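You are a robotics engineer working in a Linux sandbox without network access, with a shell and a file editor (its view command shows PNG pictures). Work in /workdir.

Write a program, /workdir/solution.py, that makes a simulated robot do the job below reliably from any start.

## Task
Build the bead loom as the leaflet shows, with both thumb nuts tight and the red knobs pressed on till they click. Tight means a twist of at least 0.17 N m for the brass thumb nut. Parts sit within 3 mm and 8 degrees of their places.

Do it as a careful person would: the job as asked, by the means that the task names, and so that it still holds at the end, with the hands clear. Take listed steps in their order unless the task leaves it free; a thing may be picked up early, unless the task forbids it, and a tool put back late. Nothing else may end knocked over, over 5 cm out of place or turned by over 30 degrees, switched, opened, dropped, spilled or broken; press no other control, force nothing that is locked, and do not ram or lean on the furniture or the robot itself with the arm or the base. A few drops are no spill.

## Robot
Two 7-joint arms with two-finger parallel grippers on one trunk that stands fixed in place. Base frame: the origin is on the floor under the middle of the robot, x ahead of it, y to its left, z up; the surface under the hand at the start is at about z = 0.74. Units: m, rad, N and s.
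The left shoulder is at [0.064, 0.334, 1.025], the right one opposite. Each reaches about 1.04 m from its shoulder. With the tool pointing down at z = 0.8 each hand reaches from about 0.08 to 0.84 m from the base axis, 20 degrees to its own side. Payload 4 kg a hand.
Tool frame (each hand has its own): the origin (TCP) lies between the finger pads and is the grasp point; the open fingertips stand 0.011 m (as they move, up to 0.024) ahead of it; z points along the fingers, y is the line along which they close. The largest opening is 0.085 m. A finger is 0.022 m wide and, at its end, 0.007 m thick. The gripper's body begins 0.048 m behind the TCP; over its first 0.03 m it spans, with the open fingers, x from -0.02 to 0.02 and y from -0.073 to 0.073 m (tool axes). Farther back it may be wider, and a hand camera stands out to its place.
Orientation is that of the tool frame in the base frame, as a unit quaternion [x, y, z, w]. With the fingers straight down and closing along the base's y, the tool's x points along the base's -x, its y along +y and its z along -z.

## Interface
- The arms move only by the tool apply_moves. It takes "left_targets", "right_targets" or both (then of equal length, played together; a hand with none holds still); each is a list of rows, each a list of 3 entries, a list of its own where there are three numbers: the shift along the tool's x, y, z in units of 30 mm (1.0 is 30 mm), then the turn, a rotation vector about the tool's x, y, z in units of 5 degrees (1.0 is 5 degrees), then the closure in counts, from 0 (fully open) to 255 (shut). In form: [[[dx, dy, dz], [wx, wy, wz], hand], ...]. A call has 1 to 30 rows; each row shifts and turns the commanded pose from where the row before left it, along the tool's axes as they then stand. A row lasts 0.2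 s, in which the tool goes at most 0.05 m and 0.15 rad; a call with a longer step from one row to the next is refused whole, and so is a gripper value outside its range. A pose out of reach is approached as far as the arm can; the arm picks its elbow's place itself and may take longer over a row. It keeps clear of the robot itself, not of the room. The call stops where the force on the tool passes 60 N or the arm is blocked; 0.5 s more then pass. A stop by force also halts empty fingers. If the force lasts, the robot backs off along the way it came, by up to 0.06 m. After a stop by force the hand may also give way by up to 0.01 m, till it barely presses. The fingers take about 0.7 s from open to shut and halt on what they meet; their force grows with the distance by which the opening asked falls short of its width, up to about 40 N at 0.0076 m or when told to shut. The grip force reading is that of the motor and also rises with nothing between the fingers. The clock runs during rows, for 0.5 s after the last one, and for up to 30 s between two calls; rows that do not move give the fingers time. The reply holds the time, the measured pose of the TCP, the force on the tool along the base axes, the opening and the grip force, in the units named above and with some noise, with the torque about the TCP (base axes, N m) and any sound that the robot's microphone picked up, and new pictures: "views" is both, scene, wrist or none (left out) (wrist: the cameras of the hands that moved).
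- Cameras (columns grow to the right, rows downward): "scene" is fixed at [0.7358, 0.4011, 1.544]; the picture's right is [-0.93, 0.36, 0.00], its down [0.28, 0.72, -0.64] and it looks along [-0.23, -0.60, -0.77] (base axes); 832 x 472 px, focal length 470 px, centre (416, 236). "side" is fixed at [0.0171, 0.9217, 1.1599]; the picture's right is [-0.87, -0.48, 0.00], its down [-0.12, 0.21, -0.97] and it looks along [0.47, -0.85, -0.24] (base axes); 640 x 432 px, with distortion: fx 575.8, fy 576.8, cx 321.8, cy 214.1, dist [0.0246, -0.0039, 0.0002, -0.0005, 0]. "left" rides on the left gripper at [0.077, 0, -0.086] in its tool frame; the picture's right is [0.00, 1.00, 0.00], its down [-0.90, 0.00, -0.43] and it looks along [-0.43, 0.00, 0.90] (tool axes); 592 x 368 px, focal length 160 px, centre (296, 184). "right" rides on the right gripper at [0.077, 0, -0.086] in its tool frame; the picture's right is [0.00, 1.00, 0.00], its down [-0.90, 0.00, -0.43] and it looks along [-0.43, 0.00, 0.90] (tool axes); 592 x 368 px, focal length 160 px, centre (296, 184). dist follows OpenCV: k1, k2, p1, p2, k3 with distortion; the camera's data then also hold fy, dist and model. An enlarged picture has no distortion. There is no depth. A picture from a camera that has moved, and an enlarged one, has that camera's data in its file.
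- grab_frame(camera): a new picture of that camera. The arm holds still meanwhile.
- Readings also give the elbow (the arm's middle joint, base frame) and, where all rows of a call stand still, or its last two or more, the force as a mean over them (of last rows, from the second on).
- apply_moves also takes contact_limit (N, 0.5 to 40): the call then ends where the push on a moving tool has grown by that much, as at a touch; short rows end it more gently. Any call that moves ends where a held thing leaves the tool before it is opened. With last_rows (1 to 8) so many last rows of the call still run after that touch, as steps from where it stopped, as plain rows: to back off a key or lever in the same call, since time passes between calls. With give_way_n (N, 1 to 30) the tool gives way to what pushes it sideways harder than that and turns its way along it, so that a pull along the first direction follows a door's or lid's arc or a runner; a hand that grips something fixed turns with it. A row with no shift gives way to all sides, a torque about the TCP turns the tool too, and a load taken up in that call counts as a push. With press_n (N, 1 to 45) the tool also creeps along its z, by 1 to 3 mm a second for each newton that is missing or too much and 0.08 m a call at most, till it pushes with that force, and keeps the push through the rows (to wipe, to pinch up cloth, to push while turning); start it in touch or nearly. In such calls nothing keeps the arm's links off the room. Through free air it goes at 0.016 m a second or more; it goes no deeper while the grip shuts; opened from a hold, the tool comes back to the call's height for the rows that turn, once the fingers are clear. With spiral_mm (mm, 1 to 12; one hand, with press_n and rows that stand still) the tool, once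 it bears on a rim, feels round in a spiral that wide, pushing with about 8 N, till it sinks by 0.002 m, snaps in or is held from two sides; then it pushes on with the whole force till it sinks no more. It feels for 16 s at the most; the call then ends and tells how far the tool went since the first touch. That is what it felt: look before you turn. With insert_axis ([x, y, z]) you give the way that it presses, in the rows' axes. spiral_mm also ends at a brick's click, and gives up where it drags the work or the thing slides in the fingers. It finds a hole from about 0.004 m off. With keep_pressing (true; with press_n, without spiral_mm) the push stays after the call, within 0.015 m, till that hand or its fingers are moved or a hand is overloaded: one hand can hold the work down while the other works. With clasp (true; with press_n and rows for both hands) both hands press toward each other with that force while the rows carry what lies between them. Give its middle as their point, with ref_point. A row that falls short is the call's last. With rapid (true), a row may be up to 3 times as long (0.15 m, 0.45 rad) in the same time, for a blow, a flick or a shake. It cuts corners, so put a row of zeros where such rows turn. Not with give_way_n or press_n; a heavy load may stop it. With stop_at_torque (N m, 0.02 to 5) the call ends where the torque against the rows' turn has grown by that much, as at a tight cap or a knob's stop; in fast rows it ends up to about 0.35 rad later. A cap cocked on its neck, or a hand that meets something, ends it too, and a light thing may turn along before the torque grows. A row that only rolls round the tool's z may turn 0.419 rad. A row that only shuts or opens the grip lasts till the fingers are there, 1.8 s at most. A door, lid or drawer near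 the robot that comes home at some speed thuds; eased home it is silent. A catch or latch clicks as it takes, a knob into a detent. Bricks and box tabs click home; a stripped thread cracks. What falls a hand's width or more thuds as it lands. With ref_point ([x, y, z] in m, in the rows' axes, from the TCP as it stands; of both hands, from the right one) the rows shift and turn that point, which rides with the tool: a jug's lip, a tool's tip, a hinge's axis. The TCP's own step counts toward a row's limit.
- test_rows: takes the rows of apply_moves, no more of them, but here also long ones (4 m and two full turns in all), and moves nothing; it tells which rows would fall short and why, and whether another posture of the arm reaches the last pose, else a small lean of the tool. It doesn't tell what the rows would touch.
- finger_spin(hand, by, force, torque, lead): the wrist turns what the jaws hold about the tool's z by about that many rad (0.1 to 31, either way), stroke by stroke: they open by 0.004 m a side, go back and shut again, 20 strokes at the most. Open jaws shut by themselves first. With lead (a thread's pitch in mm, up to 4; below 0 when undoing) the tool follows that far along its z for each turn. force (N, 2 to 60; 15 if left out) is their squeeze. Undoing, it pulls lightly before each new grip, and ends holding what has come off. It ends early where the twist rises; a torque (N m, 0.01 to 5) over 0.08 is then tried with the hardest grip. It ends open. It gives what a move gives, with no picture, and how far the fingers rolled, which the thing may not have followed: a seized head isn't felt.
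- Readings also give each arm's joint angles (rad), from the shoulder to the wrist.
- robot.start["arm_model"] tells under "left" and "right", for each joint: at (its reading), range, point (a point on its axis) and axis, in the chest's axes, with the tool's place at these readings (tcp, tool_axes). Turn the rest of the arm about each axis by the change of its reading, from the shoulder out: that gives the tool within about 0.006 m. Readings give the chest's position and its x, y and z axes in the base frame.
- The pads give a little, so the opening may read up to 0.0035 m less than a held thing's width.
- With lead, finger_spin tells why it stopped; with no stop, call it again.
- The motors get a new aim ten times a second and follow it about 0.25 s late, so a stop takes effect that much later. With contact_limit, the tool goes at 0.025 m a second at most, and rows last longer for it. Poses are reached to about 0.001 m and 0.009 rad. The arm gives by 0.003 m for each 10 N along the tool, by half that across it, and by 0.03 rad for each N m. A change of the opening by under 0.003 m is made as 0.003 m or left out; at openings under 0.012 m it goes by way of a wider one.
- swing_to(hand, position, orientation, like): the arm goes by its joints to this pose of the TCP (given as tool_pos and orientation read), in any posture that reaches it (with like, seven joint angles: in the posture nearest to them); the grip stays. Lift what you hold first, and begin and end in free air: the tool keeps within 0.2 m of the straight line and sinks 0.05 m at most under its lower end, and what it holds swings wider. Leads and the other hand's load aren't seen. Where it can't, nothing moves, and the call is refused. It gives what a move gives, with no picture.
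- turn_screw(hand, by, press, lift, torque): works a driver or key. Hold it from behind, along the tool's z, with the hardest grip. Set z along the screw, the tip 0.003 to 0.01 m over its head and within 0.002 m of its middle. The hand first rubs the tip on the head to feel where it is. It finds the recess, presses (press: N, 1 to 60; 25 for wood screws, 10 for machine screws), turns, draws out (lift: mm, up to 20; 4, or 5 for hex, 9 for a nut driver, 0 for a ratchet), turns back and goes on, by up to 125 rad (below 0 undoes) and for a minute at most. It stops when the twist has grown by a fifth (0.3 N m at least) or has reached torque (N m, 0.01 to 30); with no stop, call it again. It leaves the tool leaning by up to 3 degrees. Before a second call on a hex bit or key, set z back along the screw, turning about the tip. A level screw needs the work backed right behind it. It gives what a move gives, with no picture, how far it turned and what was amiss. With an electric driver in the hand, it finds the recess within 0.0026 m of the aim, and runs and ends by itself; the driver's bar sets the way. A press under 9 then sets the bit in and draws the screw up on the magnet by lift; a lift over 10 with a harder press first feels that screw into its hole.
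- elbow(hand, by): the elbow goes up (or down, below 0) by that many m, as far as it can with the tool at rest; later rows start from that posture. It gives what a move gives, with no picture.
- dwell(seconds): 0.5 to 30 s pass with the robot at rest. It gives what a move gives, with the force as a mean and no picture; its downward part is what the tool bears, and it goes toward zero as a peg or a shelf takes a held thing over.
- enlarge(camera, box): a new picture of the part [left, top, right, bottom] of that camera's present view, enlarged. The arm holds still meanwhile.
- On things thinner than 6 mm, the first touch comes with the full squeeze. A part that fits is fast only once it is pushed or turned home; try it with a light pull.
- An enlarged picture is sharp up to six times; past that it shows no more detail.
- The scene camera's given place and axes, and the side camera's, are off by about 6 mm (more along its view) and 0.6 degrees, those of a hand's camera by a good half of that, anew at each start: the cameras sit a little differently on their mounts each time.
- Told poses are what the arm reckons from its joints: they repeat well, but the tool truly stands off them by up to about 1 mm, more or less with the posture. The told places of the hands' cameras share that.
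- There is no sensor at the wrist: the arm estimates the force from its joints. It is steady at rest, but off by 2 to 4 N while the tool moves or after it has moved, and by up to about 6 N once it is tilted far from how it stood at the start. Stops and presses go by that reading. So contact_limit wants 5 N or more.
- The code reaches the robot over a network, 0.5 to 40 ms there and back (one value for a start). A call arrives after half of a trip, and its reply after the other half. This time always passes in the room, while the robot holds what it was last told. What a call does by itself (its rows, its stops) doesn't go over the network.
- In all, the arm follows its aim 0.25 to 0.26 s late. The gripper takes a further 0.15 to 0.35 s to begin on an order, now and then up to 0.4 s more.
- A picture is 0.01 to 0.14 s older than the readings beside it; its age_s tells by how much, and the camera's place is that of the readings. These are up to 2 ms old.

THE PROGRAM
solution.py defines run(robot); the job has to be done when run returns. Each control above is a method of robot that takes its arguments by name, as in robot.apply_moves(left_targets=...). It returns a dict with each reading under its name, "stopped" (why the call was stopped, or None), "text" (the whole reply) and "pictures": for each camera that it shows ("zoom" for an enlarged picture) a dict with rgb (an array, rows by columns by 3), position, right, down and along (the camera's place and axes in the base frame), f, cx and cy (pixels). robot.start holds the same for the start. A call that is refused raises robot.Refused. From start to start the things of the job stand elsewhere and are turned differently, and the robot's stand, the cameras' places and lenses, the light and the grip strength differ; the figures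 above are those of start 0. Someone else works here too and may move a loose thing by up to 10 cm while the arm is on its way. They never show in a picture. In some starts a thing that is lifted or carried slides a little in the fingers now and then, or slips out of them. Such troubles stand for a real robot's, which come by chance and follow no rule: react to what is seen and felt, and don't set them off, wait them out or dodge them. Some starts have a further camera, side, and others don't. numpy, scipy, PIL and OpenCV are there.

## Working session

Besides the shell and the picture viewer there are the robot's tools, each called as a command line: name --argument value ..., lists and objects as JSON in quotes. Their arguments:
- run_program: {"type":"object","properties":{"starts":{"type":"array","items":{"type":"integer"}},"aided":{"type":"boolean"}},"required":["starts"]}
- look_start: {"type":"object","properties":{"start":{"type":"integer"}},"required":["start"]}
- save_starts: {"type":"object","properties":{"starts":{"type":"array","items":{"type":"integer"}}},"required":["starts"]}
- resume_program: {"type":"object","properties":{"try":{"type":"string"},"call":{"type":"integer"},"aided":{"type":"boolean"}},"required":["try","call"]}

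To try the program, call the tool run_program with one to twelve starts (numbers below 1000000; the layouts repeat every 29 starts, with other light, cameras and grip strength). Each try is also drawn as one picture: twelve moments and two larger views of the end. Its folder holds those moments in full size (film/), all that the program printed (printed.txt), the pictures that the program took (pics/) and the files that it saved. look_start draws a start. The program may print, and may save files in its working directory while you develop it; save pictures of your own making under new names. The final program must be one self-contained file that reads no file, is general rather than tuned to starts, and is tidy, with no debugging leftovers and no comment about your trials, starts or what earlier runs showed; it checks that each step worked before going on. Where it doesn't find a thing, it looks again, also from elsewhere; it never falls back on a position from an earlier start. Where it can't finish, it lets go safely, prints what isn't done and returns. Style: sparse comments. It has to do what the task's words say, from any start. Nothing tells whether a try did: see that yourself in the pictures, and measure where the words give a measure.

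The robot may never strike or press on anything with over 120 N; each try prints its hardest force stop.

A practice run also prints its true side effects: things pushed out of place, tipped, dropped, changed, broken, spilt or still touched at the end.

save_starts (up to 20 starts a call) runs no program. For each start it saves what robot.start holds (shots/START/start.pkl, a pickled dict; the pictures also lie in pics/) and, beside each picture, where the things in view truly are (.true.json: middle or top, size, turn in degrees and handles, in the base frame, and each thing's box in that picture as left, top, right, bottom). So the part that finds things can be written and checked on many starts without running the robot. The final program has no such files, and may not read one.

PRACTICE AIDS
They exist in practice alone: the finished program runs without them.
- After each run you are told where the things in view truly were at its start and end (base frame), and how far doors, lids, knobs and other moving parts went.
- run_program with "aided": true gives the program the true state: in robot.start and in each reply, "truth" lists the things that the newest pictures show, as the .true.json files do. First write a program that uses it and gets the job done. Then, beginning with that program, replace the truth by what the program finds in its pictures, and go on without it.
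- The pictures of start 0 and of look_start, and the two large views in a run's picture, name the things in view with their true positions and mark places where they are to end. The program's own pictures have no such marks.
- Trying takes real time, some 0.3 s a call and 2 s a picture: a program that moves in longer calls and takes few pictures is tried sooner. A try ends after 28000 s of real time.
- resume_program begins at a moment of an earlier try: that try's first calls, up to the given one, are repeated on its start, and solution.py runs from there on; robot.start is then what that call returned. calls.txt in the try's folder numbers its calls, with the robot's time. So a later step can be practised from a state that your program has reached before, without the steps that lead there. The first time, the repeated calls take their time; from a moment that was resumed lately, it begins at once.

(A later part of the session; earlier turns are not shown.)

```bash
cd /workdir && cat src/g_bench.py src/h_hands.py
```

```text
# ---------------------------------------------------------------- what is where

ON_TABLE = (5, 5, 0.15, 0.3, 0.3, 30)
HEADINGS = np.radians(np.arange(0, 360, 10))
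OVER_ALL = TABLE + 0.155


class Lost(Trouble):
    """A thing is not where it was last seen."""

    def __init__(self, thing):
        super().__init__(f"the {thing.name} is not where it was")
        self.thing = thing


class Bench:
    def __init__(self, robot):
        self.robot = robot
        self.left, self.right = Arm(robot, "left"), Arm(robot, "right")
        self.things, self.loom, self.busy = [], None, self.left
        self.scenery, self.bare = np.zeros(GRID, np.float32), np.zeros(GRID, bool)

    def loose(self, kind):
        return [t for t in self.things if t.kind == kind and t.seat is None]

    def top_side(self):
        return next((t for t in self.things if t.kind == "plain" and t.seat is not None), self.loom)

    def note(self, thing, pose):
        """Records a new pose of the thing, and of all that it carries."""
        if thing.seat is not None:
            thing, pose = self.loom, pose @ inv(thing.seat)
        if thing is self.loom:
            pose = flat(*pose[:2, 3], thing.pose[2, 3], yaw_of(pose))
        move = pose @ inv(thing.pose)
        for other in self.things:
            if thing in (other, other.rack) or (thing is self.loom and other.seat is not None):
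                other.pose = move @ other.pose

    def heights(self, but=None):
        heights = self.scenery.copy()
        for thing in self.things:
            if thing.in_hand is None and thing is not but:
                thing.stamp(heights)
        return heights

    def screens(self, *but):
        """What may stand between the right camera and a thing."""
        near = [(t.body, t.pose if t.in_hand is None else self.right.pose @ t.in_hand)
                for t in self.things if t not in but]
        return near + [(BOLTS, self.loom.pose)]

    def travel(self, arm, goal):
        """Moves to a pose over the work, high enough to pass over everything."""
        if self.busy is not arm:
            self.park(self.busy)
            self.busy = arm
        points = hand_points(arm.width)
        if arm.load:
            corners = arm.load.corners(arm.load.in_hand)
            points = np.concatenate([points] + [np.linspace(corners[i], corners[i + 4], 20) for i in range(4)])
        relief, start = Relief(self.heights()), arm.aim
        for height in min(start[2, 3], goal[2, 3]) + np.arange(0, 0.4, 0.02):
            a, b = (shifted(T, UP * max(0, height - T[2, 3])) for T in (start, goal))
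            if height > TABLE + 0.3 or all(relief.room(carry(T, points)) >= 0.015 for T in arm.line(a, b, 0.02)):
                break
        if not arm.follow(arm.line(start, a) + arm.line(a, b) + arm.line(b, goal), rest=2):
            raise Trouble(f"the arm was stopped on its way: {arm.stopped}")
        arm.recall()

    def park(self, arm):
        p = np.array([0.33, 1.55 * arm.shoulder[1], TABLE + 0.34])
        arm.lift(max(0, TABLE + 0.3 - arm.at[2]), 0.04)
        arm.go(frame(p, attitude(arm.bearing(p))))

    def scan(self, shift=0.0):
        """Wide pictures of the whole table."""
        arm, shots = self.right, []
        for i, y in enumerate(np.linspace(-0.72, 0.09, 14) + shift):
            side = y - arm.shoulder[1]
            x = (0.47, 0.57)[i % 2] - 0.25 * max(0, abs(side) - 0.25) + shift
            view = frame((x, y, TABLE + (0.36 if arm.load else 0.29)), attitude(np.pi / 2 + 0.6 * min(0, side)))
            if not shots:
                self.travel(arm, shifted(arm.aim, UP * max(0, view[2, 3] - arm.at[2])))
            arm.go(view, rest=1)
            shots.append(arm.glance())
        return Survey(shots)

    def look_around(self, spot):
        """Enlarged pictures of one stretch of the table, from four sides."""
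        arm, shots = self.right, []
        spot = np.append(spot[:2], TABLE)
        heading, away = arm.bearing(spot), norm((spot - arm.shoulder)[:2])
        over = frame(spot + UP * 0.29, attitude(heading)) @ frame((min(-0.05, arm.reach - 0.04 - away), 0, 0))
        for x, y in ((-0.05, -0.07), (0.04, -0.05), (0.04, 0.05), (-0.05, 0.07)):
            self.travel(arm, over @ frame((x, y, 0)))
            shots.append(arm.look(spot, 0.17))
        return Survey(shots, arm.white)

    def read_side(self, pose):
        """Looks at a loom side closely and tells which one it is and how it lies."""
        arm = self.right
        views = [frame((*pose[:2, 3], TABLE + 0.24), attitude(yaw_of(pose) + end * np.pi / 2)) @ frame((-0.04, 0, 0))
                 for end in ENDS]
        self.travel(arm, min(views, key=arm.twist))
        shots = [arm.look(Thing("plain", pose).corners(), 0.02)]
        blank = Body(slabs=SLAB)
        pose = search(blank, pose, shots, sweep(span(12, 1.5), span(12, 1.5), span(12, 6), yaw=span(45, 15)))
        pose, share, _ = fit(blank, pose, shots, (5, 5, 8, 1, 1, 30))

        def darkness(at, holes):
            spots = carry(at, np.array([(x, y, z) for x, y, _, z, _ in holes]) * MM)
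            return ramp(shots[0].colours(shots[0].project(spots))[:, 0] / arm.white[0], 0.7, 0.5)

        pose = max((pose, pose @ flat(0, 0, 0, np.pi)), key=lambda at: darkness(at, PIN_HOLES).sum())
        if share < 0.5 or darkness(pose, PIN_HOLES).sum() < 1.5:
            return None
        drilled = fit(Body(holes=BOLT_HOLES), pose, shots, (0.5,) * 6, reaches=(3, 2))[1] > 0.75
        plain = drilled and darkness(pose, BOLT_HOLES).min() > 0.3
        return Thing("plain" if plain else "bolted", flat(*pose[:2, 3], TABLE, yaw_of(pose)))

    def calibrate(self, side):
        arm, traces = self.right, []
        middle, screens = side.pose[:3, 3], [(BOLTS, side.pose)]
        for swing, lean, x, y, z in ((1.6, 0, 0.04, 0.04, 0.21), (0.8, 0.35, -0.06, 0, 0.2), (0, 0, 0, -0.06, 0.19),
                                     (-0.8, -0.2, -0.02, 0.03, 0.22), (-1.6, 0, -0.05, 0, 0.19)):
            heading = arm.bearing(middle) + swing
            back = (0.03 + 0.2 * lean) * attitude(heading)[:, 0]
            self.travel(arm, frame(middle + (x, y, z) - back, attitude(heading, lean)))
            shots = [arm.look(carry(side.pose, [(end * x, y, 0.012) for x in (0.04, 0.13) for y in (-0.028, 0.028)]))
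                     for end in ENDS]
            pose = search(side.body, side.pose, shots,
                          sweep(span(15, 1.5), span(15, 1.5), span(15, 3), yaw=span(20, 20)), screens)
            pose = search(side.body, pose, shots,
                          sweep(span(1.5, 0.5), span(1.5, 0.5), span(3, 1), yaw=span(14, 7)), screens)
            pose, share, found = fit(side.body, pose, shots, (2, 2, 2, 2, 2, 10), screens, reaches=(8, 4, 2))
            if share < 0.5:
                raise Lost(side)
            for trace in found:
                trace.own = pose
            traces += found
        side.pose, error = fit_mount(arm, side.pose, traces)
        if error > 2:
            arm.mount = np.eye(4)
            raise Trouble("the views of the bolted side disagree")
        arm.calibrated = True

    def take_stock(self, shift):
        arm, survey = self.right, self.scan(shift)
        arm.white = np.median(survey.whites, 0)
        self.things, self.scenery, sides = [], survey.heights(), {}
        for _, pose in survey.bars("pine", 0.26, 0.056, 0.012)[:4]:
            side = self.read_side(pose) if len(sides) < 2 else None
            if side:
                sides.setdefault(side.kind, side)
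        self.things += sides.values()
        for pose in self.racks(survey)[:2]:
            rack = Thing("rack", pose)
            self.things += [rack] + [Thing(kind, pose @ frame(p), rack) for kind, p in RACK_PLACES.items()]
        for kind, colour in COLOURS.items():
            found = survey.rounds(colour, SIZES[kind][0] / 2, SIZES[kind][1])
            self.things += [Thing(kind, pose) for _, pose in found[:2]]
        for kind in BODIES:
            if len(self.loose(kind)) < (1 if kind in ("bolted", "plain") else 2):
                raise Trouble(f"a {NAMES.get(kind, kind)} was not found")
        self.loom = sides["bolted"]
        self.calibrate(self.loom)
        self.set_scenery(self.scenery)
        among = np.zeros(GRID, np.uint8)
        corners = np.concatenate([t.corners() for t in self.things])
        cv2.fillConvexPoly(among, cv2.convexHull(np.stack(cell(corners)[::-1], 1).astype(np.int32)), 1)
        self.bare = among > 0

    def set_scenery(self, heights):
        """Keeps the heights of all that is not part of the kit. Leaflets go on rising behind their mapped part."""
        self.scenery = ndimage.grey_closing(heights, 9)
        for thing in self.things:
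            self.scenery[thing.footprint() < 0.025] = 0
        tall = cv2.dilate((self.scenery > 0.17).astype(np.uint8), np.ones((30, 1), np.uint8), anchor=(0, 29))
        self.scenery[tall > 0] = 0.27

    @staticmethod
    def racks(survey):
        oak = survey.mosaic("oak", 0.07)
        return [max((pose, pose @ flat(0, 0, 0, np.pi)), key=lambda at: oak[cell(carry(at, RACK_PLACES["spacer"]))])
                for _, pose in survey.bars("oak", 0.17, 0.046, 0.02)]

    def guesses(self, survey, thing):
        """Where the survey shows something like this thing that is not another known thing."""
        if thing.body.slabs:
            length, width, _, top, _ = thing.body.slabs[0]
            lift = 0 if thing.seat is None else thing.seat[2, 3]
            found = survey.bars("oak" if thing.kind == "rack" else "pine", length, width, lift + top)
            poses = [pose @ flat(0, 0, lift, yaw) for _, pose in found for yaw in (0, np.pi)]
        elif thing.kind in COLOURS:
            poses = [pose for _, pose in survey.rounds(COLOURS[thing.kind], thing.width / 2, thing.height)]
        else:
            poses = [rack.pose @ frame(RACK_PLACES[thing.kind]) for rack in self.loose("rack")]
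        others = np.array([t.middle for t in self.things if t is not thing and t.width == thing.width])
        return [pose for pose in poses if norm(others - Thing(thing.kind, pose).middle, axis=1).min() > 0.02]

    def identify(self, survey, thing):
        fits = []
        for pose in self.guesses(survey, thing)[:6]:
            screens = self.screens(thing, *(t for t in self.things if t.rack is thing))
            yaws = span(45, 15) if thing.body.slabs else (0,)
            pose = search(thing.body, pose, survey.shots, sweep(span(8, 1), span(8, 1), yaw=yaws), screens)
            fits.append(fit(thing.body, pose, survey.shots, ON_TABLE, screens, reaches=(3, 2))[:2])
        pose, share = max(fits, key=lambda f: f[1], default=(None, 0))
        if share > 0.5:
            self.note(thing, pose)
            self.scenery[thing.footprint() < 0.008] = 0
        return share > 0.5

    def find(self, thing):
        """Looks for a thing round its last place, then all over the table."""
        if self.identify(self.look_around(thing.middle), thing):
            return
        for pose in self.guesses(self.scan(), thing)[::2 if thing.body.slabs else 1][:3]:
            if self.identify(self.look_around(pose[:3, 3]), thing):
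                return
        raise Trouble(f"the {thing.name} was not found")

    def inspect(self, thing, reach, least=0.45):
        """Measures a loose thing from where the right hand is."""
        shots, screens = [self.right.look(thing.corners(), reach * MM + 0.005)], self.screens(thing)
        about = flat(*thing.middle, yaw_of(thing.pose))
        yaws = span(4 * reach, 10) if thing.body.slabs else (0,)
        pose = search(thing.body, thing.pose, shots, sweep(span(reach, 0.7), span(reach, 0.7), yaw=yaws), screens, about)
        pose, share, _ = fit(thing.body, pose, shots, ON_TABLE, screens, about)
        if share < least:
            raise Lost(thing)
        self.note(thing, pose)


# ---------------------------------------------------------------- picking up and putting down

Grasp = collections.namedtuple("Grasp", "cost heading lean along play")


def grasp_pose(thing, heading, lean=0.0, along=0.0):
    if thing.body.slabs:
        heading += wrap(2 * (yaw_of(thing.pose) - heading)) / 2
    R, tip = attitude(heading, lean), fingertip(thing.width)
    if thing.kind in RACK_PLACES:
        return frame(carry(thing.pose, UP * (thing.grip + 0.012)) - R[:, 2] * (tip - 0.012), R)
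    foot = carry(thing.pose, (along, 0, 0))
    offset = R @ (-np.clip(0.015 * lean, -0.009, 0.009), 0, tip)
    lowest = min((R @ (x, 0, tip))[2] for x in (-0.011, 0.011))
    return frame((*(foot - offset)[:2], foot[2] + thing.grip - lowest), R)


class Hands(Bench):
    def best_grasp(self, arm, thing, most_lean=None, relief=None):
        """The grasp with the most room and the least lean, or None."""
        if most_lean is None:
            most_lean = 0.5 if thing.kind in RACK_PLACES else 0.125 if thing.body.slabs else 0.375
        relief = relief or Relief(self.heights(thing))
        headings = yaw_of(thing.pose) + np.array([0, np.pi]) if thing.body.slabs else HEADINGS
        alongs = span(0.03, 0.015) if thing.body.slabs else (0,)
        hands = {play: hand_points(thing.width + play) for play in (0.014, 0.007)[:1 + arm.calibrated]}
        options = []
        for heading, lean, along in itertools.product(headings, span(most_lean, 0.125), alongs):
            T = grasp_pose(thing, heading, lean, along)
            if arm.reaches(T) and arm.reaches(shifted(T, UP * 0.025)):
                for play, points in hands.items():
                    room = relief.room(carry(T, points))
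                    if room:
                        cost = 0.02 / room + 0.02 / play + 5 * abs(lean) + 80 * abs(along) + 0.15 * arm.twist(T) ** 2
                        options.append(Grasp(cost, heading, lean, along, play))
        return min(options, default=None)

    def pick(self, arm, thing, grasp):
        def pose(above=0.0):
            return shifted(grasp_pose(thing, grasp.heading, grasp.lean, grasp.along), UP * above)

        clear = thing.height - thing.grip + 0.012
        self.travel(arm, pose(max(clear + 0.02, OVER_ALL + 0.02 - pose()[2, 3])))
        if arm.calibrated:
            arm.jaws(OPEN)
            self.inspect(thing.rack or thing, 10)
        arm.jaws(thing.width + grasp.play)
        reached = arm.go(pose(clear), 0.02, rest=2)
        if arm.calibrated:
            self.inspect(thing, 3, 0.35)
        if not (reached and arm.follow(arm.line(pose(clear + 0.005), pose(), 0.004), contact_limit=10)):
            raise Lost(thing.rack or thing)
        arm.settle(pose(), np.zeros((1, 3)), 0.6 * MM)
        arm.jaws(0)
        if abs(arm.width - thing.width) > 0.004:
            arm.jaws(max(arm.width, thing.width) + grasp.play)
            raise Lost(thing)
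        arm.load, thing.in_hand, thing.rack = thing, inv(arm.pose) @ thing.pose, None
        arm.lift(0.025, 0.005)

    def let_go(self, arm, rise=0.05):
        thing = arm.load
        thing.pose = arm.pose @ thing.in_hand
        arm.load = thing.in_hand = None
        arm.unload()
        arm.jaws(thing.width + 0.01)
        arm.lift(max(thing.height - thing.grip + 0.02, rise), 0.012)

    def free_spots(self, thing):
        """Places with bare table all round them, nearest to the thing first."""
        room = ndimage.distance_transform_edt(self.heights(thing) == 0) * CELL
        spots = GRID_XY[::8, ::8][(self.bare & (room > max(thing.width, thing.height) / 2 + 0.03))[::8, ::8]]
        return spots[np.argsort(norm(spots - thing.middle[:2], axis=1))]

    def ferry(self, thing):
        """Carries an awkwardly placed part to where the right hand can take it straight from above."""
        options = [(self.best_grasp(arm, thing, 0.75), arm) for arm in (self.right, self.left)]
        options = [(grasp.cost + 1.5 * (arm is self.left), grasp, arm) for grasp, arm in options if grasp]
        if not options:
            raise Trouble(f"no hand can get at the {thing.name}")
        _, grasp, arm = min(options, key=lambda o: o[0])
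        relief, points = Relief(self.heights(thing)), hand_points(thing.width + 0.014)
        for spot in self.free_spots(thing):
            there = Thing(thing.kind, shifted(thing.pose, (*(spot - thing.middle[:2]), 0)))
            T = grasp_pose(there, grasp.heading, grasp.lean)
            near = 0.35 < norm(spot - self.right.shoulder[:2]) < self.right.reach - 0.06
            if near and arm.reaches(T) and relief.room(carry(T, points)) >= 0.015:
                break
        else:
            raise Trouble(f"there is no free place for the {thing.name}")
        if not arm.calibrated:
            before = thing.middle
            self.find(thing)
            if norm(thing.middle - before) > 0.015:
                return
        self.pick(arm, thing, grasp)
        self.travel(arm, shifted(T, UP * 0.025))
        arm.go(T, 0.002, contact_limit=10)
        self.let_go(arm)

    def fingertips_on(self, point, leans=(0,)):
        """The pose with the most room in which the shut right fingers touch the point from above."""
        arm, points = self.right, hand_points(0)
        heights = self.heights()
        relief, options = Relief(heights * (heights > point[2] - TABLE + 0.003)), []
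        for heading, lean in itertools.product(HEADINGS, leans):
            T = frame(point, attitude(heading, lean)) @ frame((0.011 * np.sign(lean), 0, -fingertip(0)))
            room = relief.room(carry(T, points))
            if room and arm.reaches(T):
                options.append((0.02 / room + 5 * abs(lean) + 0.15 * arm.twist(T) ** 2, T))
        if not options:
            raise Trouble("the fingertips have no room")
        return min(options, key=lambda o: o[0])[1]

    def drag(self, board, suits):
        """Slides a board over the table with the fingertips, to the nearest place that suits."""
        arm, taken = self.right, self.heights(board) > 0
        for length, angle in itertools.product(np.arange(0.025, 0.16, 0.015), (0, 0.5, -0.5, 1, -1, 1.57, -1.57, 3.14)):
            way = -length * attitude(arm.bearing(board.middle) + angle)[:, 0]
            stages = [Thing(board.kind, shifted(board.pose, t * way)) for t in (0.35, 0.7, 1)]
            if not any(taken[s.footprint() < 0.002].any() for s in stages) and all(map(suits, stages[1:])):
                break
        else:
            raise Trouble(f"there is no better place for the {board.name}")
        T = self.fingertips_on(carry(board.pose, UP * board.height), np.arange(0, 0.7, 0.1))
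        self.travel(arm, shifted(T, UP * 0.14))
        self.inspect(board, 10)
        arm.jaws(0)
        arm.go(shifted(T, UP * 0.006), 0.02)
        if not arm.press(10, 0.012):
            raise Lost(board)
        arm.go(shifted(arm.aim, way), 0.004)
        arm.lift(0.04, 0.006)
        self.note(board, shifted(board.pose, way))
        self.find(board)

    def fetch(self, kind):
        """Takes a loose part of this kind into the right hand."""
        for _ in range(4):
            options = [(self.best_grasp(self.right, thing), thing) for thing in self.loose(kind)]
            grasp, thing = min(options, key=lambda o: o[0].cost if o[0] else np.inf)
            if grasp:
                return self.pick(self.right, thing, grasp)
            if thing.body.slabs:
                relief = Relief(self.heights(thing))
                self.drag(thing, lambda there: self.best_grasp(self.right, there, 0, relief))
            else:
                self.ferry(thing)
        raise Trouble(f"the {thing.name} cannot be picked up")
```

```bash
cd /workdir && cat src/i_build.py dev/harness.py
```

```text
# ---------------------------------------------------------------- putting together

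TIGHT = 0.3


class Builder(Hands):
    def measure_held(self):
        """Finds how the part sits in the fingers, where it may have slid."""
        arm, thing = self.right, self.right.load
        pose, pads = arm.pose @ thing.in_hand, arm.pose @ frame((0, 0, 0.014))
        shots = [arm.look(thing.corners(pose), 0.012)]
        near = search(thing.body, pose, shots, sweep(span(1.5, 0.3), span(1.5, 0.3)), about=pads)
        near, share, _ = fit(thing.body, near, shots, (1, 1, 0.15, 3, 1, 10), about=pads)
        slid = search(thing.body, near, shots, sweep(span(8, 0.8), z=span(12, 1), pitch=span(200, 20)), about=pads)
        if norm(thing.corners(slid) - thing.corners(near), axis=1).max() > 1.5 * MM:
            slid, better, _ = fit(thing.body, slid, shots, (3, 1, 3, 3, 30, 10), about=pads)
            near = slid if better > share + 0.1 else near
        thing.in_hand = inv(arm.pose) @ near

    def measure_loom(self, x):
        """Finds the loom again, from the stretch of its upper board round x."""
        arm, board = self.right, self.top_side()
        x = np.clip(x, -0.08, 0.08)
        stretches = [(x - 0.055, x + 0.055)] if abs(x) > 0.05 else [(-0.13, -0.03), (0.03, 0.13)]
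        shots = [arm.look(carry(board.pose, list(itertools.product(xs, (-0.028, 0.028), (0.012,)))), 0.01)
                 for xs in stretches]
        screens, about = self.screens(board), board.pose @ frame((x, 0, 0))
        pose = search(board.body, board.pose, shots, sweep(span(6, 0.75), span(6, 0.75), yaw=span(50, 10)), screens, about)
        pose, share, _ = fit(board.body, pose, shots, (5, 5, 0.15, 0.2, 0.2, 30), screens, about)
        if share < 0.5:
            raise Lost(board)
        self.note(board, pose)

    def sight(self, kind, place):
        """The place in the base frame, from a close look at the hole, bolt or axle that the part has to meet."""
        arm, mouth, pose = self.right, MOUTHS[kind], self.loom.pose @ frame((*place[:2, 3], 0))
        top = SEATS[kind][1] * MM
        spots = [(end * ROLLER[0] * MM, 0, top - 0.03) for end in ENDS] if kind == "plain" else [(0, 0, top)]
        shots = [arm.look(carry(pose, spot), 0.035) for spot in spots]
        screens = [(arm.load.body, arm.pose @ arm.load.in_hand)]
        seen = search(mouth, pose, shots, sweep(span(2, 0.25), span(2, 0.25)), screens)
        seen, share, _ = fit(mouth, seen, shots, (1, 1, 0.01, 0.01, 0.01, 5), screens, reaches=(4, 2))
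        return (seen if share > 0.5 else pose) @ inv(pose) @ self.loom.pose @ place

    def placing(self, place):
        """The held part's seat on the loom, turned so that the hand has the most room there."""
        arm, thing = self.right, self.right.load
        heights = self.heights()
        relief, points = Relief(heights * (heights > place[2, 3] + 0.003)), hand_points(thing.width + 0.01)
        options = []
        for yaw in (0,) if thing.body.slabs else HEADINGS:
            T = self.loom.pose @ place @ flat(0, 0, 0, yaw) @ inv(thing.in_hand)
            if arm.reaches(T) and arm.reaches(shifted(T, UP * (SEATS[thing.kind][1] * MM + 0.01 - place[2, 3]))):
                options.append((0.02 / (relief.room(carry(T, points)) + 1e-4) + 0.1 * arm.twist(T) ** 2
                                + 0.2 * norm(turn_of(T[:3, :3] @ arm.pose[:3, :3].T)), yaw))
        if not options:
            raise Trouble(f"the {thing.name}'s place is out of reach")
        return place @ flat(0, 0, 0, min(options)[1])

    def line_up(self, place):
        """Brings the held part's foot just over its place, and gives that place in the base frame."""
        arm, thing = self.right, self.right.load
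        mouth = SEATS[thing.kind][1] * MM - place[2, 3]

        def hand(target, above):
            return shifted(target, UP * above) @ inv(thing.in_hand)

        high = OVER_ALL - TABLE - place[2, 3]
        over = hand(self.loom.pose @ place, high)
        asides = [end * 0.115 * over[:3, 1] for end in ENDS] if thing.body.slabs else [-0.05 * over[:3, 0]]
        self.travel(arm, min((shifted(over, aside * (1, 1, 0)) for aside in asides),
                             key=lambda T: abs(arm.stretch(T) - 0.45)))
        self.measure_held()
        self.measure_loom(place[0, 3])
        if not thing.body.slabs:
            arm.go(hand(self.loom.pose @ place, high))
            arm.go(hand(self.loom.pose @ place, mouth + 0.035), 0.02, rest=2)
        target = self.sight(thing.kind, place)
        arm.go(hand(target, mouth + 0.025), 0.02, rest=2)
        self.measure_held()
        tips = [(end * ROLLER[0] * MM, 0, 0) for end in ENDS] if thing.body.slabs else [(0, 0, 0)]
        arm.settle(hand(target, mouth + 0.004), carry(thing.in_hand, tips))
        return target

    def standoff(self, target):
        """How far the held part's underside is above its home, at its highest."""
        thing = self.right.load
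        ends = [(end * ROLLER[0] * MM * len(thing.body.slabs), 0, 0) for end in ENDS]
        return carry(inv(target) @ self.right.pose @ thing.in_hand, ends)[:, 2].max()

    def slide_home(self, target):
        """Lowers the held part in short pushes, and feels round in a spiral wherever it catches."""
        arm, thing = self.right, self.right.load
        near, snags = SEATS[thing.kind][3] * MM, 0
        for _ in range(16):
            left = self.standoff(target)
            if 0.045 < left < 0.1:
                arm.lift(0.01 - left, 0.005, contact_limit=15)
                continue
            arm.lift(-min(left + 0.003, 0.008), 1.2 * MM, rest=1)
            if arm.at[2] - arm.aim[2, 3] < 1.8 * MM and self.standoff(target) > -0.004:
                continue
            arm.unload()
            if self.standoff(target) < near or snags == 3:
                break
            snags += 1
            arm.follow([], 3, press_n=10, spiral_mm=2 + snags, insert_axis=(-arm.aim[2, :3]).tolist())
            if left - self.standoff(target) < 0.002 and snags > 1:
                break
        self.measure_held()
        return self.standoff(target) < near + MM

    def put_on(self, kind, end):
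        arm = self.right
        if not arm.load:
            self.fetch(kind)
        thing, place = arm.load, self.placing(seat(kind, end))
        target = self.line_up(place)
        if not self.slide_home(target):
            arm.lift(SEATS[kind][1] * MM + 0.01 - place[2, 3] - self.standoff(target), 0.003)
            raise Trouble(f"the {thing.name} does not go home")
        thing.seat = place
        self.let_go(arm)
        thing.pose = self.loom.pose @ place
        return thing

    def free_swing(self, nut):
        """The widest range of headings through which the hand can turn the nut."""
        arm, heights = self.right, self.heights()
        relief, points = Relief(heights * (heights > nut.seat[2, 3] + 0.03)), hand_points(nut.width + 0.01)
        headings = arm.bearing(nut.middle) + span(2.35, 0.094)
        free = [relief.room(carry(grasp_pose(nut, heading), points)) >= 0.01 for heading in headings]
        labels, count = ndimage.label(free)
        if not count:
            raise Trouble("the hand has no room to turn the thumb nut")
        widest = headings[labels == 1 + np.bincount(labels)[1:].argmax()]
        return widest[0], widest[-1]

    def measure_nut(self, nut):
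        """Finds the nut on its bolt, and gives its height over the plain side."""
        arm = self.right
        self.measure_loom(nut.seat[0, 3])
        home, shots = self.loom.pose @ nut.seat, [arm.look(nut.corners(), 0.015)]
        pose = search(nut.body, home, shots, sweep(span(1, 0.25), span(1, 0.25), np.arange(-1, 11, 0.3)))
        nut.pose, share, _ = fit(nut.body, pose, shots, (0.5, 0.5, 1, 0.1, 0.1, 0.1))
        return nut.pose[2, 3] - home[2, 3]

    def tighten(self, nut):
        """Screws the nut down stroke by stroke, pressing so that the loom does not turn along."""
        arm, (last, first) = self.right, self.free_swing(nut)
        nut.pose = shifted(self.loom.pose @ nut.seat, UP * 0.007)
        self.travel(arm, shifted(grasp_pose(nut, first), UP * 0.03))
        arm.jaws(nut.width + 0.01)
        for stroke in range(int(90 / (first - last + 0.5))):
            if stroke % 3 == 0:
                arm.go(shifted(grasp_pose(nut, first), UP * 0.025), 0.01, rest=2)
                gap = self.measure_nut(nut)
            arm.go(grasp_pose(nut, first), 0.006, rest=1)
            arm.jaws(0)
            if abs(arm.width - nut.width) > 0.004:
                raise Trouble("the thumb nut is not on its bolt")
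            arm.lift(-0.005, 0.003)
            arm.spin(0.3, 0.15)
            start, idle = arm.at, arm.torque[2]
            for _ in range(2):
                if not arm.stopped:
                    arm.spin((first - last - 0.3) / 2, 0.3 if gap > 0.0025 else 0.1, stop_at_torque=TIGHT)
            loaded, stopped = arm.torque[2], arm.stopped
            gap -= start[2] - arm.at[2]
            nut.pose = shifted(nut.pose, UP * (arm.at[2] - start[2]))
            log('stroke', gap, idle, loaded, ps(arm.pose), arm.force)
            if stopped:
                for i in range(10):
                    arm.lift(-0.001 * (i < 4)); arm.spin(0.015, 0.1); arm.follow([], 2)
                    log('more', ps(arm.pose), 'aim', ps(arm.aim), arm.force, arm.torque)
                    if abs(arm.torque[2] - idle) > 0.5: break
                stopped = abs(arm.torque[2] - idle) > 0.2
            arm.unload()
            arm.jaws(nut.width + 0.01)
            log('open', ps(arm.pose), arm.force, arm.torque)
            if stopped:
                return arm.lift(0.04, 0.01)
            arm.spin(-((first - tilt_and_heading(arm.aim)[1]) % (2 * np.pi)), 0.41)
        raise Trouble("the thumb nut does not get tight")

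    def press_on(self, knob):
        arm, clicks = self.right, self.right.clicks
        home = self.fingertips_on(carry(knob.pose, UP * knob.height))
        self.travel(arm, shifted(home, UP * 0.04))
        arm.jaws(0)
        arm.go(shifted(home, UP * 0.009), 0.01, rest=1)
        arm.press(48, 0.014, until=lambda: log('press', arm.at[2] - home[2, 3], arm.force) or arm.clicks > clicks)
        left = arm.at[2] - home[2, 3]
        arm.go(shifted(home, UP * 0.04), 0.006)
        if arm.clicks == clicks and left > 1.5 * MM:
            raise Trouble("the knob does not click")

    def recover(self, trouble):
        """Gets the hands clear after a trouble, and finds what went astray."""
        lost = getattr(trouble, "thing", None)
        for arm in (self.left, self.right):
            if arm.load and isinstance(trouble, Slipped):
                lost, lost.pose = arm.load, arm.pose @ arm.load.in_hand
                arm.load = lost.in_hand = None
        self.busy.lift(np.clip(OVER_ALL + 0.02 - self.busy.at[2], 0, 0.1), 0.01)
        if lost:
            self.find(lost)

    def persist(self, action, *arguments, tries=6):
        trouble = None
        for _ in range(tries):
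            try:
                if trouble:
                    self.recover(trouble)
                return action(*arguments)
            except (Trouble, self.robot.Refused) as error:
                trouble = error
        raise Trouble(str(trouble))

    def prepare(self):
        for shift in (0.0, 0.03, -0.03):
            try:
                return self.take_stock(shift)
            except Trouble as error:
                trouble = error
        raise trouble

    def step(self, kind, end):
        thing = self.persist(self.put_on, kind, end)
        if kind in ("nut", "knob"):
            self.persist(self.tighten if kind == "nut" else self.press_on, thing, tries=3)

    def build(self):
        self.prepare()
        for kind, end in STEPS:
            self.step(kind, end)
        self.park(self.right)


def run(robot):
    Builder(robot).build()


# ================= DEV HARNESS
import pickle, time, traceback, functools, sys
_FITS = []
np.set_printoptions(suppress=True, linewidth=200, precision=2)
_LOG = open('log.txt', 'w'); _N = [0]; _D = [0]; _T0 = time.time(); _IND = [0]; _SUM = []
def log(*a):
    print(f'[{_N[0]}]' + ' ' * _IND[0], *a, file=_LOG, flush=True)
def ps(T):
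    return f'{(T[:3,3]*1000).round(1)} yaw {np.degrees(yaw_of(T)):.1f} ax {(T[:2,2]*1000).round(0)}'
class _Rob:
    def __init__(s, r): s._r = r; s.start = r.start; s.Refused = r.Refused; s.truth = []
    def __getattr__(s, k):
        if k.startswith('_'): raise AttributeError(k)
        def f(**kw):
            _N[0] += 1
            r = getattr(s._r, k)(**kw)
            if r.get('truth'): s.truth = r['truth']
            if k not in ('enlarge', 'grab_frame'):
                side = 'left' if 'left_targets' in kw else 'right'
                ex = [l for l in r['text'].split('\n') if not l.startswith(('left_', 'right_', 'chest', 'time')) and 'joints allow' not in l and 'stops so far' not in l]
                opt = {a: b for a, b in kw.items() if 'targets' not in a and 'axis' not in a}
                if ex or r['stopped']:
                    log('  >', k, opt, ex, 't', r.get('time'), r.get(side + '_tool_pos'), 'F', r.get(side + '_wrist_force'), 'T', r.get(side + '_ft_torque'), 'w', r.get(side + '_grip_width'))
            return r
        return f
_fit = fit
def fit(body, pose, shots, spread, screens=(), about=None, reaches=(6, 3, 2)):
    out = _fit(body, pose, shots, spread, screens, about, reaches)
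    _FITS.append(dict(n=_D[0], call=_N[0], kind=next((k for k, b in BODIES.items() if b is body), 'x'), start=pose, pose=out[0], share=out[1], by=sys._getframe(1).f_code.co_name,
                      shots=[dict(f=s.f, centre=s.centre, told=s.told, tool=s.tool, width=s.width, mount=s.arm.mount, white=s.arm.white, jpg=cv2.imencode('.jpg', s.rgb.astype(np.uint8), [1, 97, cv2.IMWRITE_JPEG_SAMPLING_FACTOR, cv2.IMWRITE_JPEG_SAMPLING_FACTOR_444])[1]) for s in shots]))
    name = next((k for k, b in BODIES.items() if b is body), 'x')
    d = inv(pose) @ out[0]
    log('fit', name, f'#{_D[0]} share {out[1]:.2f} n', sum(len(t.P) for t in out[2]), ps(out[0]), 'd', d[:3, 3] * 1000, (turn_of(d[:3, :3]) * 1000).round(0))
    ims = []
    for s in shots:
        im = cv2.resize(s.rgb.astype(np.uint8), None, fx=2, fy=2, interpolation=cv2.INTER_CUBIC)
        for t in out[2]:
            if t.shot is s:
                for u, m, w in zip(s.project(carry(out[0], t.P)), t.miss(out[0]), t.weight):
                    cv2.circle(im, tuple(int(v) for v in (u + .5) * 2), 1, (0, 255, 0) if abs(m) < 1 and w > .45 else (255, 0, 255), -1)
        ims.append(im)
    cv2.imwrite(f'dbg_{_D[0]:03d}_{name}_c{_N[0]}.jpg', np.vstack(ims)[..., ::-1], [1, 80]); _D[0] += 1
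    return out
def _short(a):
    if isinstance(a, Thing): return a.kind + str((a.pose[:3, 3] * 1000).round(0))
    if isinstance(a, Arm): return a.side
    if isinstance(a, np.ndarray): return ps(a) if a.shape == (4, 4) else '..'
    if isinstance(a, (tuple, list)): return '(' + ','.join(_short(x) for x in a[:6]) + ')'
    if isinstance(a, float): return f'{a:.4g}'
    return str(a)[:30]
def _wrap(cls, name):
    f = getattr(cls, name)
    def g(self, *a, **k):
        log(name, *[_short(x) for x in a]); _IND[0] += 1
        try:
            r = f(self, *a, **k)
        except Trouble as e:
            if not hasattr(e, 'seen'):
                e.seen = 1; log('!!!', type(e).__name__, e); _SUM.append(f'{_N[0]}:{name}:{str(e)[:60]}')
            raise
        finally: _IND[0] -= 1
        if name == 'settle':
            log(' miss', ((carry(a[0], a[1]) - carry(self.pose, a[1])) * 1000).round(2).tolist(), 'rot', (turn_of(a[0][:3, :3] @ self.pose[:3, :3].T) * 1000).round(0), 'F', self.force)
        elif name in ('measure_held', 'pick') and self.busy.load:
            log(' in_hand', ps(self.busy.load.in_hand), 'w', self.busy.width)
        elif name == 'calibrate':
            log(' mount', self.right.mount[:3, 3] * 1000, turn_of(self.right.mount[:3, :3]) * 1000)
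        elif r is not None: log(' ->', _short(r))
        if name == 'take_stock':
            for t in self.things: log('   ', t.kind, ps(t.pose))
        if name in ('prepare', 'put_on', 'step', 'fetch'): _save(self, name)
        return r
    setattr(cls, name, g)
def _save(b, name):
    th = b.things
    ix = lambda t: th.index(t) if t in th else None
    st = {k: v for k, v in vars(b).items() if not isinstance(v, (Arm, Thing)) and k not in ('things', 'robot') and not callable(v)}
    st['scenery'] = st['scenery'].astype(np.float16)
    import gzip
    pickle.dump(dict(st=st, things=[{k: (ix(v) if k == 'rack' else v) for k, v in vars(t).items() if k != 'body'} for t in th], loom=ix(b.loom), busy=b.busy.side,
        arms={a.side: {k: (ix(v) if k == 'load' else v) for k, v in vars(a).items() if k != 'robot'} for a in (b.left, b.right)}), gzip.open(f'state_{_N[0]:04d}_{name}.pkl', 'wb'))
def restore(robot, path):
    import gzip, glob
    path = sorted(glob.glob(path))[-1]
    d = pickle.load(gzip.open(path)); b = Builder.__new__(Builder); vars(b).update(d['st']); b.scenery = b.scenery.astype(np.float32); b.robot = robot
    b.things = [Thing(t['kind'], t['pose']) for t in d['things']]
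    for t, s in zip(b.things, d['things']):
        vars(t).update(s); t.rack = None if s['rack'] is None else b.things[s['rack']]
        t.width, t.height, t.grip = SIZES[t.kind]
    b.loom = b.things[d['loom']]
    for k, v in d['arms'].items():
        a = Arm.__new__(Arm); vars(a).update(v); a.robot = robot; setattr(b, k, a); a.load = None if a.load is None else b.things[a.load]
    b.busy = getattr(b, d['busy'])
    _N[0] = int(path.split('state_')[1][:4])
    return b
for _n, _f in list((n, c) for c in Builder.__mro__[:-1] for n, f in vars(c).items() if callable(f) and not isinstance(f, staticmethod)):
    if _n not in ('__init__', 'loose', 'heights', 'screens', 'build', 'standoff', 'travel', 'note', 'top_side', 'persist', 'best_grasp', 'free_spots', 'guesses', 'set_scenery'): _wrap(_f, _n)
_wrap(Arm, 'settle')
_run = run
def main(robot): _run(robot)
def run(robot):
    try: main(_Rob(robot))
    except Exception: log(traceback.format_exc()); print(traceback.format_exc()[-150:])
    pickle.dump(_FITS, open('fits.pkl', 'wb'))
    print('real', round(time.time() - _T0), 's;', _SUM)
```

```bash
cd /workdir && cat src/c_survey.py src/d_fit.py
```

```text
def ramp(v, zero, one):
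    return np.clip((v - zero) / (one - zero), 0, 1)


def likeness(rgb, white, material):
    """0 to 1: how much a colour looks like the material, given the table's colour."""
    c = np.log((rgb + 4) / (white + 4))
    warm, yellow, light = c[..., 0] - c[..., 1], c[..., 1] - c[..., 2], c[..., 0]
    tint = np.hypot(warm, yellow)
    if material == "table":
        return ramp(tint, 0.13, 0.07) * ramp(light, -0.6, -0.35)
    if material == "black":
        return ramp(tint, 0.22, 0.12) * ramp(light, -0.35, -0.65)
    if material == "steel":
        return ramp(tint, 0.2, 0.1)
    if material == "red":
        return ramp(warm - yellow, 0.15, 0.4)
    brass = ramp(yellow - warm, 0.2, 0.36)
    if material == "brass":
        return brass
    wood = ramp(yellow, 0.08, 0.18) * ramp(warm - yellow, 0.15, 0.03) * ramp(warm, -0.02, 0.04) * (1 - brass)
    if material == "wood":
        return wood
    dark = ramp(warm - 0.2 * light, 0.22, 0.3)
    return wood * (dark if material == "oak" else 1 - dark)


# ---------------------------------------------------------------- the table from above

CELL = 2.5 * MM
CORNER = np.array([0.15, -0.9])
GRID = (380, 520)
GRID_MAP = np.array([[0, CELL, CORNER[0]], [CELL, 0, CORNER[1]], [0, 0, 1]])
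GRID_XY = CORNER + CELL * np.stack(np.indices(GRID), -1)


def cell(P):
    ij = np.clip(np.rint((np.asarray(P)[..., :2] - CORNER) / CELL), 0, np.array(GRID) - 1).astype(int)
    return ij[..., 0], ij[..., 1]


def box_distance(xy, centre, yaw, length, width):
    local = (xy - centre[:2]) @ turn(UP * yaw)[:2, :2]
    out = np.abs(local) - (length / 2, width / 2)
    return norm(np.maximum(out, 0), axis=-1) + np.minimum(out.max(-1), 0)


def table_colour(shot):
    spots = np.concatenate([GRID_XY[70:240:4, 60:420:4], np.full((43, 90, 1), TABLE)], -1)
    uv = shot.project(spots.reshape(-1, 3))
    uv = uv[shot.shows(uv)]
    return np.median(shot.colours(uv), 0) if len(uv) > 200 else shot.arm.white


def peaks(score, least, apart):
    score, found = score.copy(), []
    while score.max() > least and len(found) < 8:
        at = np.unravel_index(score.argmax(), score.shape)
        found.append((float(score[at]), at))
        score[norm(GRID_XY - GRID_XY[at], axis=-1) < apart] = -9
    return found


class Survey:
    """Pictures of the table, merged on a grid."""

    def __init__(self, shots, white=None):
        self.shots = shots
        self.whites = [table_colour(s) if white is None else white for s in shots]
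        self.kept = {}

    def mosaic(self, material, height):
        if material not in self.kept:
            self.kept[material] = [np.dstack([likeness(s.smooth, w, material) * s.clear, s.clear]).astype(np.float32)
                                   for s, w in zip(self.shots, self.whites)]
        total = np.zeros(GRID + (2,))
        for shot, layer in zip(self.shots, self.kept[material]):
            seen = cv2.warpPerspective(layer, shot.level_map(TABLE + height) @ GRID_MAP, GRID[::-1],
                                       flags=cv2.INTER_LINEAR | cv2.WARP_INVERSE_MAP)
            drop = shot.eye[2] - TABLE - height
            away = GRID_XY - shot.eye[:2]
            ahead = away @ shot.pose[:2, 2] - drop * shot.pose[2, 2] > 0.02
            total += seen * (ahead / (1 + (away ** 2).sum(-1) / drop ** 2) ** 3)[..., None]
        return (total[..., 0] / (total[..., 1] + 0.002)).astype(np.float32)

    @staticmethod
    def match(inside, around, distance):
        core, rim = distance < -1 * MM, (distance > 6 * MM) & (distance < 12 * MM)
        return (cv2.filter2D(inside, -1, (core / core.sum()).astype(np.float32))
                * cv2.filter2D(around, -1, (rim / rim.sum()).astype(np.float32)))

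    def rounds(self, material, radius, height):
        """Round things with bare table about them: (score, pose), best first."""
        patch = CELL * (np.stack(np.indices((31, 31)), -1) - 15)
        score = self.match(self.mosaic(material, 0.7 * height), self.mosaic("table", 0.5 * height),
                           norm(patch, axis=-1) - radius)
        return [(s, flat(*GRID_XY[at], TABLE)) for s, at in peaks(score, 0.15, 0.02)]

    def bars(self, material, length, width, height):
        """Oblong things: (score, pose), best first."""
        inside = self.mosaic(material, height)
        half = int((length / 2 + 0.02) / CELL)
        patch = CELL * (np.stack(np.indices((2 * half + 1,) * 2), -1) - half)
        yaws = np.arange(0, np.pi, 0.009 / length)
        scores = np.array([self.match(inside, 1 - inside, box_distance(patch, np.zeros(2), yaw, length, width))
                           for yaw in yaws])
        return [(s, flat(*GRID_XY[at], TABLE, yaws[scores[:, at[0], at[1]].argmax()]))
                for s, at in peaks(scores.max(0), 0.35, 0.06)]

    def heights(self):
        """Height of whatever stands on the table, by matching each picture with its neighbours."""
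        top = min(s.eye[2] for s in self.shots)
        levels = top - 1 / np.linspace(1 / (top - TABLE + 0.02), 1 / (top - TABLE - 0.22), 80)
        grey = [np.log(s.smooth.mean(2) + 30) for s in self.shots]
        detail = [g - cv2.GaussianBlur(g, (0, 0), 3) for g in grey]
        clear = [cv2.erode(s.clear, np.ones((13, 13), np.uint8)) for s in self.shots]
        detail = [d * c for d, c in zip(detail, clear)]
        clouds = []
        for i, shot in enumerate(self.shots):
            power = cv2.blur(detail[i] ** 2, (9, 9))
            on_table = shot.on_level(np.stack(np.indices(power.shape)[::-1], -1), TABLE)[..., 0] > 0.3
            at = np.nonzero((power > 0.012 ** 2) & (np.abs(detail[i]) > 0.015) & on_table)
            agree = []
            for z in levels:
                both = []
                for j in range(max(0, i - 2), min(len(self.shots), i + 3)):
                    if j != i:
                        other = cv2.warpPerspective(
                            detail[j], self.shots[j].level_map(z) @ inv(shot.level_map(z)), tuple(shot.size),
                            flags=cv2.INTER_LINEAR | cv2.WARP_INVERSE_MAP)
                        both.append(2 * cv2.blur(other * detail[i], (9, 9))[at]
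                                    / (power[at] + cv2.blur(other ** 2, (9, 9))[at]))
                agree.append(np.sort(both, 0)[-2:].mean(0))
            agree = np.array(agree)
            best = agree.argmax(0)
            rival = np.where(np.abs(np.arange(len(levels))[:, None] - best) > 5, agree, -1).max(0)
            sure = (agree.max(0) > 0.72) & (agree.max(0) > rival + 0.1)
            clouds.append(shot.on_level(np.stack(at[::-1], -1)[sure], levels[best[sure]]))
        heights = np.zeros(GRID, np.float32)
        trees = [cKDTree(cloud) for cloud in clouds]
        for cloud in clouds:
            cloud = cloud[cloud[:, 2] > TABLE + 0.008]
            support = sum(np.minimum(t.query_ball_point(cloud, 0.008, return_length=True), 3) for t in trees)
            cloud = cloud[support >= 8]
            np.maximum.at(heights, cell(cloud), cloud[:, 2] - TABLE)
        return heights


# ---------------------------------------------------------------- shapes and edge fitting

class Body:
    """A part made of upright cylinders (x, y, r, z0, z1, material), slabs (length, width, z0, z1, material)
    and holes (x, y, r, z, material). Given in mm, with the origin under its middle."""

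    def __init__(self, cylinders=(), slabs=(), holes=()):
        self.cylinders, self.slabs, self.holes = (
            [tuple(v * MM for v in item[:-1]) + item[-1:] for item in items] for items in (cylinders, slabs, holes))

    def hides(self, eye, P):
        """Which points lie behind the body, seen from the eye."""
        ray = P - eye
        ray[np.abs(ray) < 1e-9] = 1e-9
        hidden = np.zeros(len(P), bool)
        slack = 0.15 * MM

        def between(axis, low, high):
            return np.sort([(low + slack - eye[axis]) / ray[:, axis], (high - slack - eye[axis]) / ray[:, axis]], 0)

        for x, y, r, z0, z1, _ in self.cylinders:
            start = eye[:2] - (x, y)
            a, b = (ray[:, :2] ** 2).sum(1), ray[:, :2] @ start
            root = np.sqrt(np.maximum(b * b - a * (start @ start - (r - slack) ** 2), 0))
            enter, leave = between(2, z0, z1)
            hidden |= np.maximum(enter, (-b - root) / a).clip(0) < np.minimum(leave, (root - b) / a).clip(None, 1)
        for length, width, z0, z1, _ in self.slabs:
            spans = np.array([between(0, -length / 2, length / 2), between(1, -width / 2, width / 2),
                              between(2, z0, z1)])
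            hidden |= spans[:, 0].max(0).clip(0) < spans[:, 1].min(0).clip(None, 1)
        return hidden

    def outline(self, eye):
        """Visible edge points with their tangents, the way out of the material, and the material."""
        edges = []

        def add(P, along, out, material):
            edges.append((P, np.broadcast_to(along, P.shape), np.broadcast_to(out, P.shape),
                          np.full(len(P), material)))

        def spokes(r):
            angle = np.linspace(0, 2 * np.pi, int(24 + r / (0.25 * MM)), endpoint=False)
            return np.stack([np.cos(angle), np.sin(angle), 0 * angle], 1)

        for x, y, r, z0, z1, material in self.cylinders:
            out = spokes(r)
            P = out * r + (x, y, 0)
            facing = ((eye - P) * out).sum(1) > 0
            for z, keep in ((z1, facing != (eye[2] > z1)), (z0, facing != (eye[2] < z0))):
                add(P[keep] + UP * z, np.cross(UP, out[keep]), out[keep] + UP * np.sign(2 * z - z0 - z1), material)
            away = np.array([eye[0] - x, eye[1] - y, 0])
            if norm(away) > r:
                steep = norm(away) / norm(eye - (x, y, z1))
                heights = np.linspace(z0, z1, int((z1 - z0) * steep / (0.8 * MM)) + 2)[1:-1]
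                for side in (-1, 1):
                    out = turn(UP * side * np.arccos(r / norm(away))) @ unit(away)
                    add(out * r + (x, y, 0) + heights[:, None] * UP, UP, out, material)
        for length, width, z0, z1, material in self.slabs:
            for out in np.array([(1.0, 0, 0), (-1, 0, 0), (0, 1, 0), (0, -1, 0)]):
                reach, span = (length / 2, width / 2) if out[0] else (width / 2, length / 2)
                along = np.cross(UP, out)
                steps = np.linspace(7 * MM - span, span - 7 * MM, 24 if out[0] else int(span / (1.5 * MM)))
                P = out * reach + steps[:, None] * along
                add(P + UP * z1, along, out, material)
                if eye @ out - reach > 0.25 * (eye[2] - z1):
                    add(P[::3] + UP * z0, along, out, material)
        for x, y, r, z, material in self.holes:
            out = spokes(r)
            add(out * r + (x, y, z), np.cross(UP, out), -out, material)
        P, along, out, material = (np.concatenate(column) for column in zip(*edges))
        seen = ~self.hides(eye, P)
        return P[seen], along[seen], out[seen], material[seen]


class Trace:
    """A body's outline at some pose in one shot. screens: (body, pose) of what may stand in front of it."""

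    def __init__(self, shot, body, pose, screens=()):
        P, along, out, material = body.outline(carry(inv(pose), shot.eye))
        uv = shot.project(carry(pose, P))
        tangent = unit(shot.project(carry(pose, P + 1e-5 * along)) - uv)
        normal = tangent[:, ::-1] * (1, -1)
        normal *= np.sign(((shot.project(carry(pose, P + 1e-5 * out)) - uv) * normal).sum(1))[:, None]
        seen = shot.shows(uv, 6)
        for screen, at in screens:
            seen &= ~screen.hides(carry(inv(at), shot.eye), carry(inv(at) @ pose, P))
        self.shot, self.P, self.uv = shot, P[seen], uv[seen]
        self.normal, self.material = normal[seen], material[seen]

    def fitting(self, colours):
        match = np.zeros(colours.shape[:-1])
        for material in set(self.material):
            own = self.material == material
            match[own] = likeness(colours[own], self.shot.arm.white, material)
        return match

    def rate(self, poses):
        """Summed edge evidence for each of the poses."""
        view = inv(self.shot.pose) @ poses
        uv = self.shot.pixels(np.einsum("kij,nj->nki", view[:, :3, :3], self.P) + view[:, :3, 3])
        inner, outer = (self.shot.smooth[at[..., 1], at[..., 0]] for at in (
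            np.clip(np.rint(uv + side * 2.2 * self.normal[:, None]), 0, self.shot.size - 1).astype(int)
            for side in (-1, 1)))
        contrast = norm(inner - outer, axis=-1)
        return (contrast / (contrast + 20) * (0.3 + 0.7 * self.fitting(inner))).sum(0)

    def snap(self, reach):
        """Finds the picture's edge within reach pixels of each outline point."""
        steps = np.arange(-reach - 2.5, reach + 2.51, 0.5)
        profile = self.shot.colours(self.uv[:, None] + steps[:, None] * self.normal[:, None])
        slope = norm(profile[:, 6:-2] - profile[:, 2:-6], axis=-1)
        left, mid, right = slope[:, :-2], slope[:, 1:-1], slope[:, 2:]
        steps = steps[5:-5]
        merit = (mid / (mid + 15) * (0.4 + 0.6 * self.fitting(profile[:, :-10]))
                 * (1 - 0.4 * (steps / reach) ** 2) * ((mid >= left) & (mid > right) & (mid > 4)))
        at = np.arange(len(merit)), merit.argmax(1)
        fine = 0.25 * (right[at] - left[at]) / np.maximum(2 * mid[at] - left[at] - right[at], 1e-3)
        self.edge = self.uv + (steps[at[1]] + fine.clip(-0.25, 0.25))[:, None] * self.normal
        self.weight = (merit[at] > 0) * mid[at] / (mid[at] + 8)
        return self

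    def miss(self, pose):
        return ((self.shot.project(carry(pose, self.P)) - self.edge) * self.normal).sum(1)


def solve(miss, weight, x, spread, width):
    """Robust least squares; x is held to zero by the given spreads."""
    for _ in range(5):
        r = miss(x)
        J = np.stack([(miss(x + d) - r) / 1e-6 for d in 1e-6 * np.eye(len(x))], 1) * spread
        w = weight * np.maximum(1 - (r / width) ** 2, 0) ** 2
        x = x - spread * np.linalg.solve(J.T @ (J * w[:, None]) + np.eye(len(x)), J.T @ (w * r) + x / spread)
    return x


def search(body, pose, shots, steps, screens=(), about=None):
    """The best of the poses that the steps lead to: shifts and turns in the frame about, else in the body's."""
    about = pose if about is None else about
    poses = np.tile(np.eye(4), (len(steps), 1, 1))
    poses[:, :3, 3], poses[:, :3, :3] = steps[:, :3], turn(steps[:, 3:])
    poses = about @ poses @ inv(about) @ pose
    traces = [Trace(shot, body, pose, screens) for shot in shots]
    score = np.concatenate([sum(t.rate(poses[i:i + 500]) for t in traces) for i in range(0, len(poses), 500)])
    return poses[score.argmax()] if score.any() else pose


def span(reach, pitch):
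    return np.arange(-reach, reach + pitch / 2, pitch)


def sweep(x=(0,), y=(0,), z=(0,), roll=(0,), pitch=(0,), yaw=(0,)):
    """All combinations of these shifts (mm) and turns (mrad)."""
    return np.array(list(itertools.product(x, y, z, roll, pitch, yaw))) * MM


def fit(body, pose, shots, spread, screens=(), about=None, reaches=(6, 3, 2)):
    """Draws the body's outline onto the edges. Gives the pose, the share of the outline found, the traces."""
    about = pose if about is None else about
    x, spread, rest = np.zeros(6), np.asarray(spread) * MM, inv(about) @ pose
    for reach in reaches:
        traces = [Trace(shot, body, nudged(about, x) @ rest, screens) for shot in shots]
        traces = [t.snap(reach) for t in traces if len(t.P) > 8]
        if not traces:
            return pose, 0.0, []

        def miss(step):
            at = nudged(about, step) @ rest
            return np.concatenate([t.miss(at) for t in traces])

        weight = np.concatenate([t.weight for t in traces])
        x = solve(miss, weight, x, spread, 1.2 * reach)
    return nudged(about, x) @ rest, float(np.mean((np.abs(miss(x)) < 1) * ramp(weight, 0.35, 0.55))), traces


def fit_mount(arm, pose, traces):
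    """Finds where the camera truly sits on the hand, from one board seen from many sides."""
    def miss(x):
        arm.mount = nudged(np.eye(4), x[:6])
        at = nudged(pose, x[6:])
        return np.concatenate([t.miss(at) for t in traces])

    weight = np.concatenate([t.weight * (np.abs(t.miss(t.own)) < 1) for t in traces])
    x = np.zeros(12)
    for width in (200, 30, 8):
        x = solve(miss, 0.02 * weight, x, np.array([3, 3, 5, 6, 6, 6, 20, 20, 1, 0.3, 0.3, 50]) * MM, width)
    return nudged(pose, x[6:]), float(np.percentile(np.abs(miss(x))[weight > 0], 90))
```

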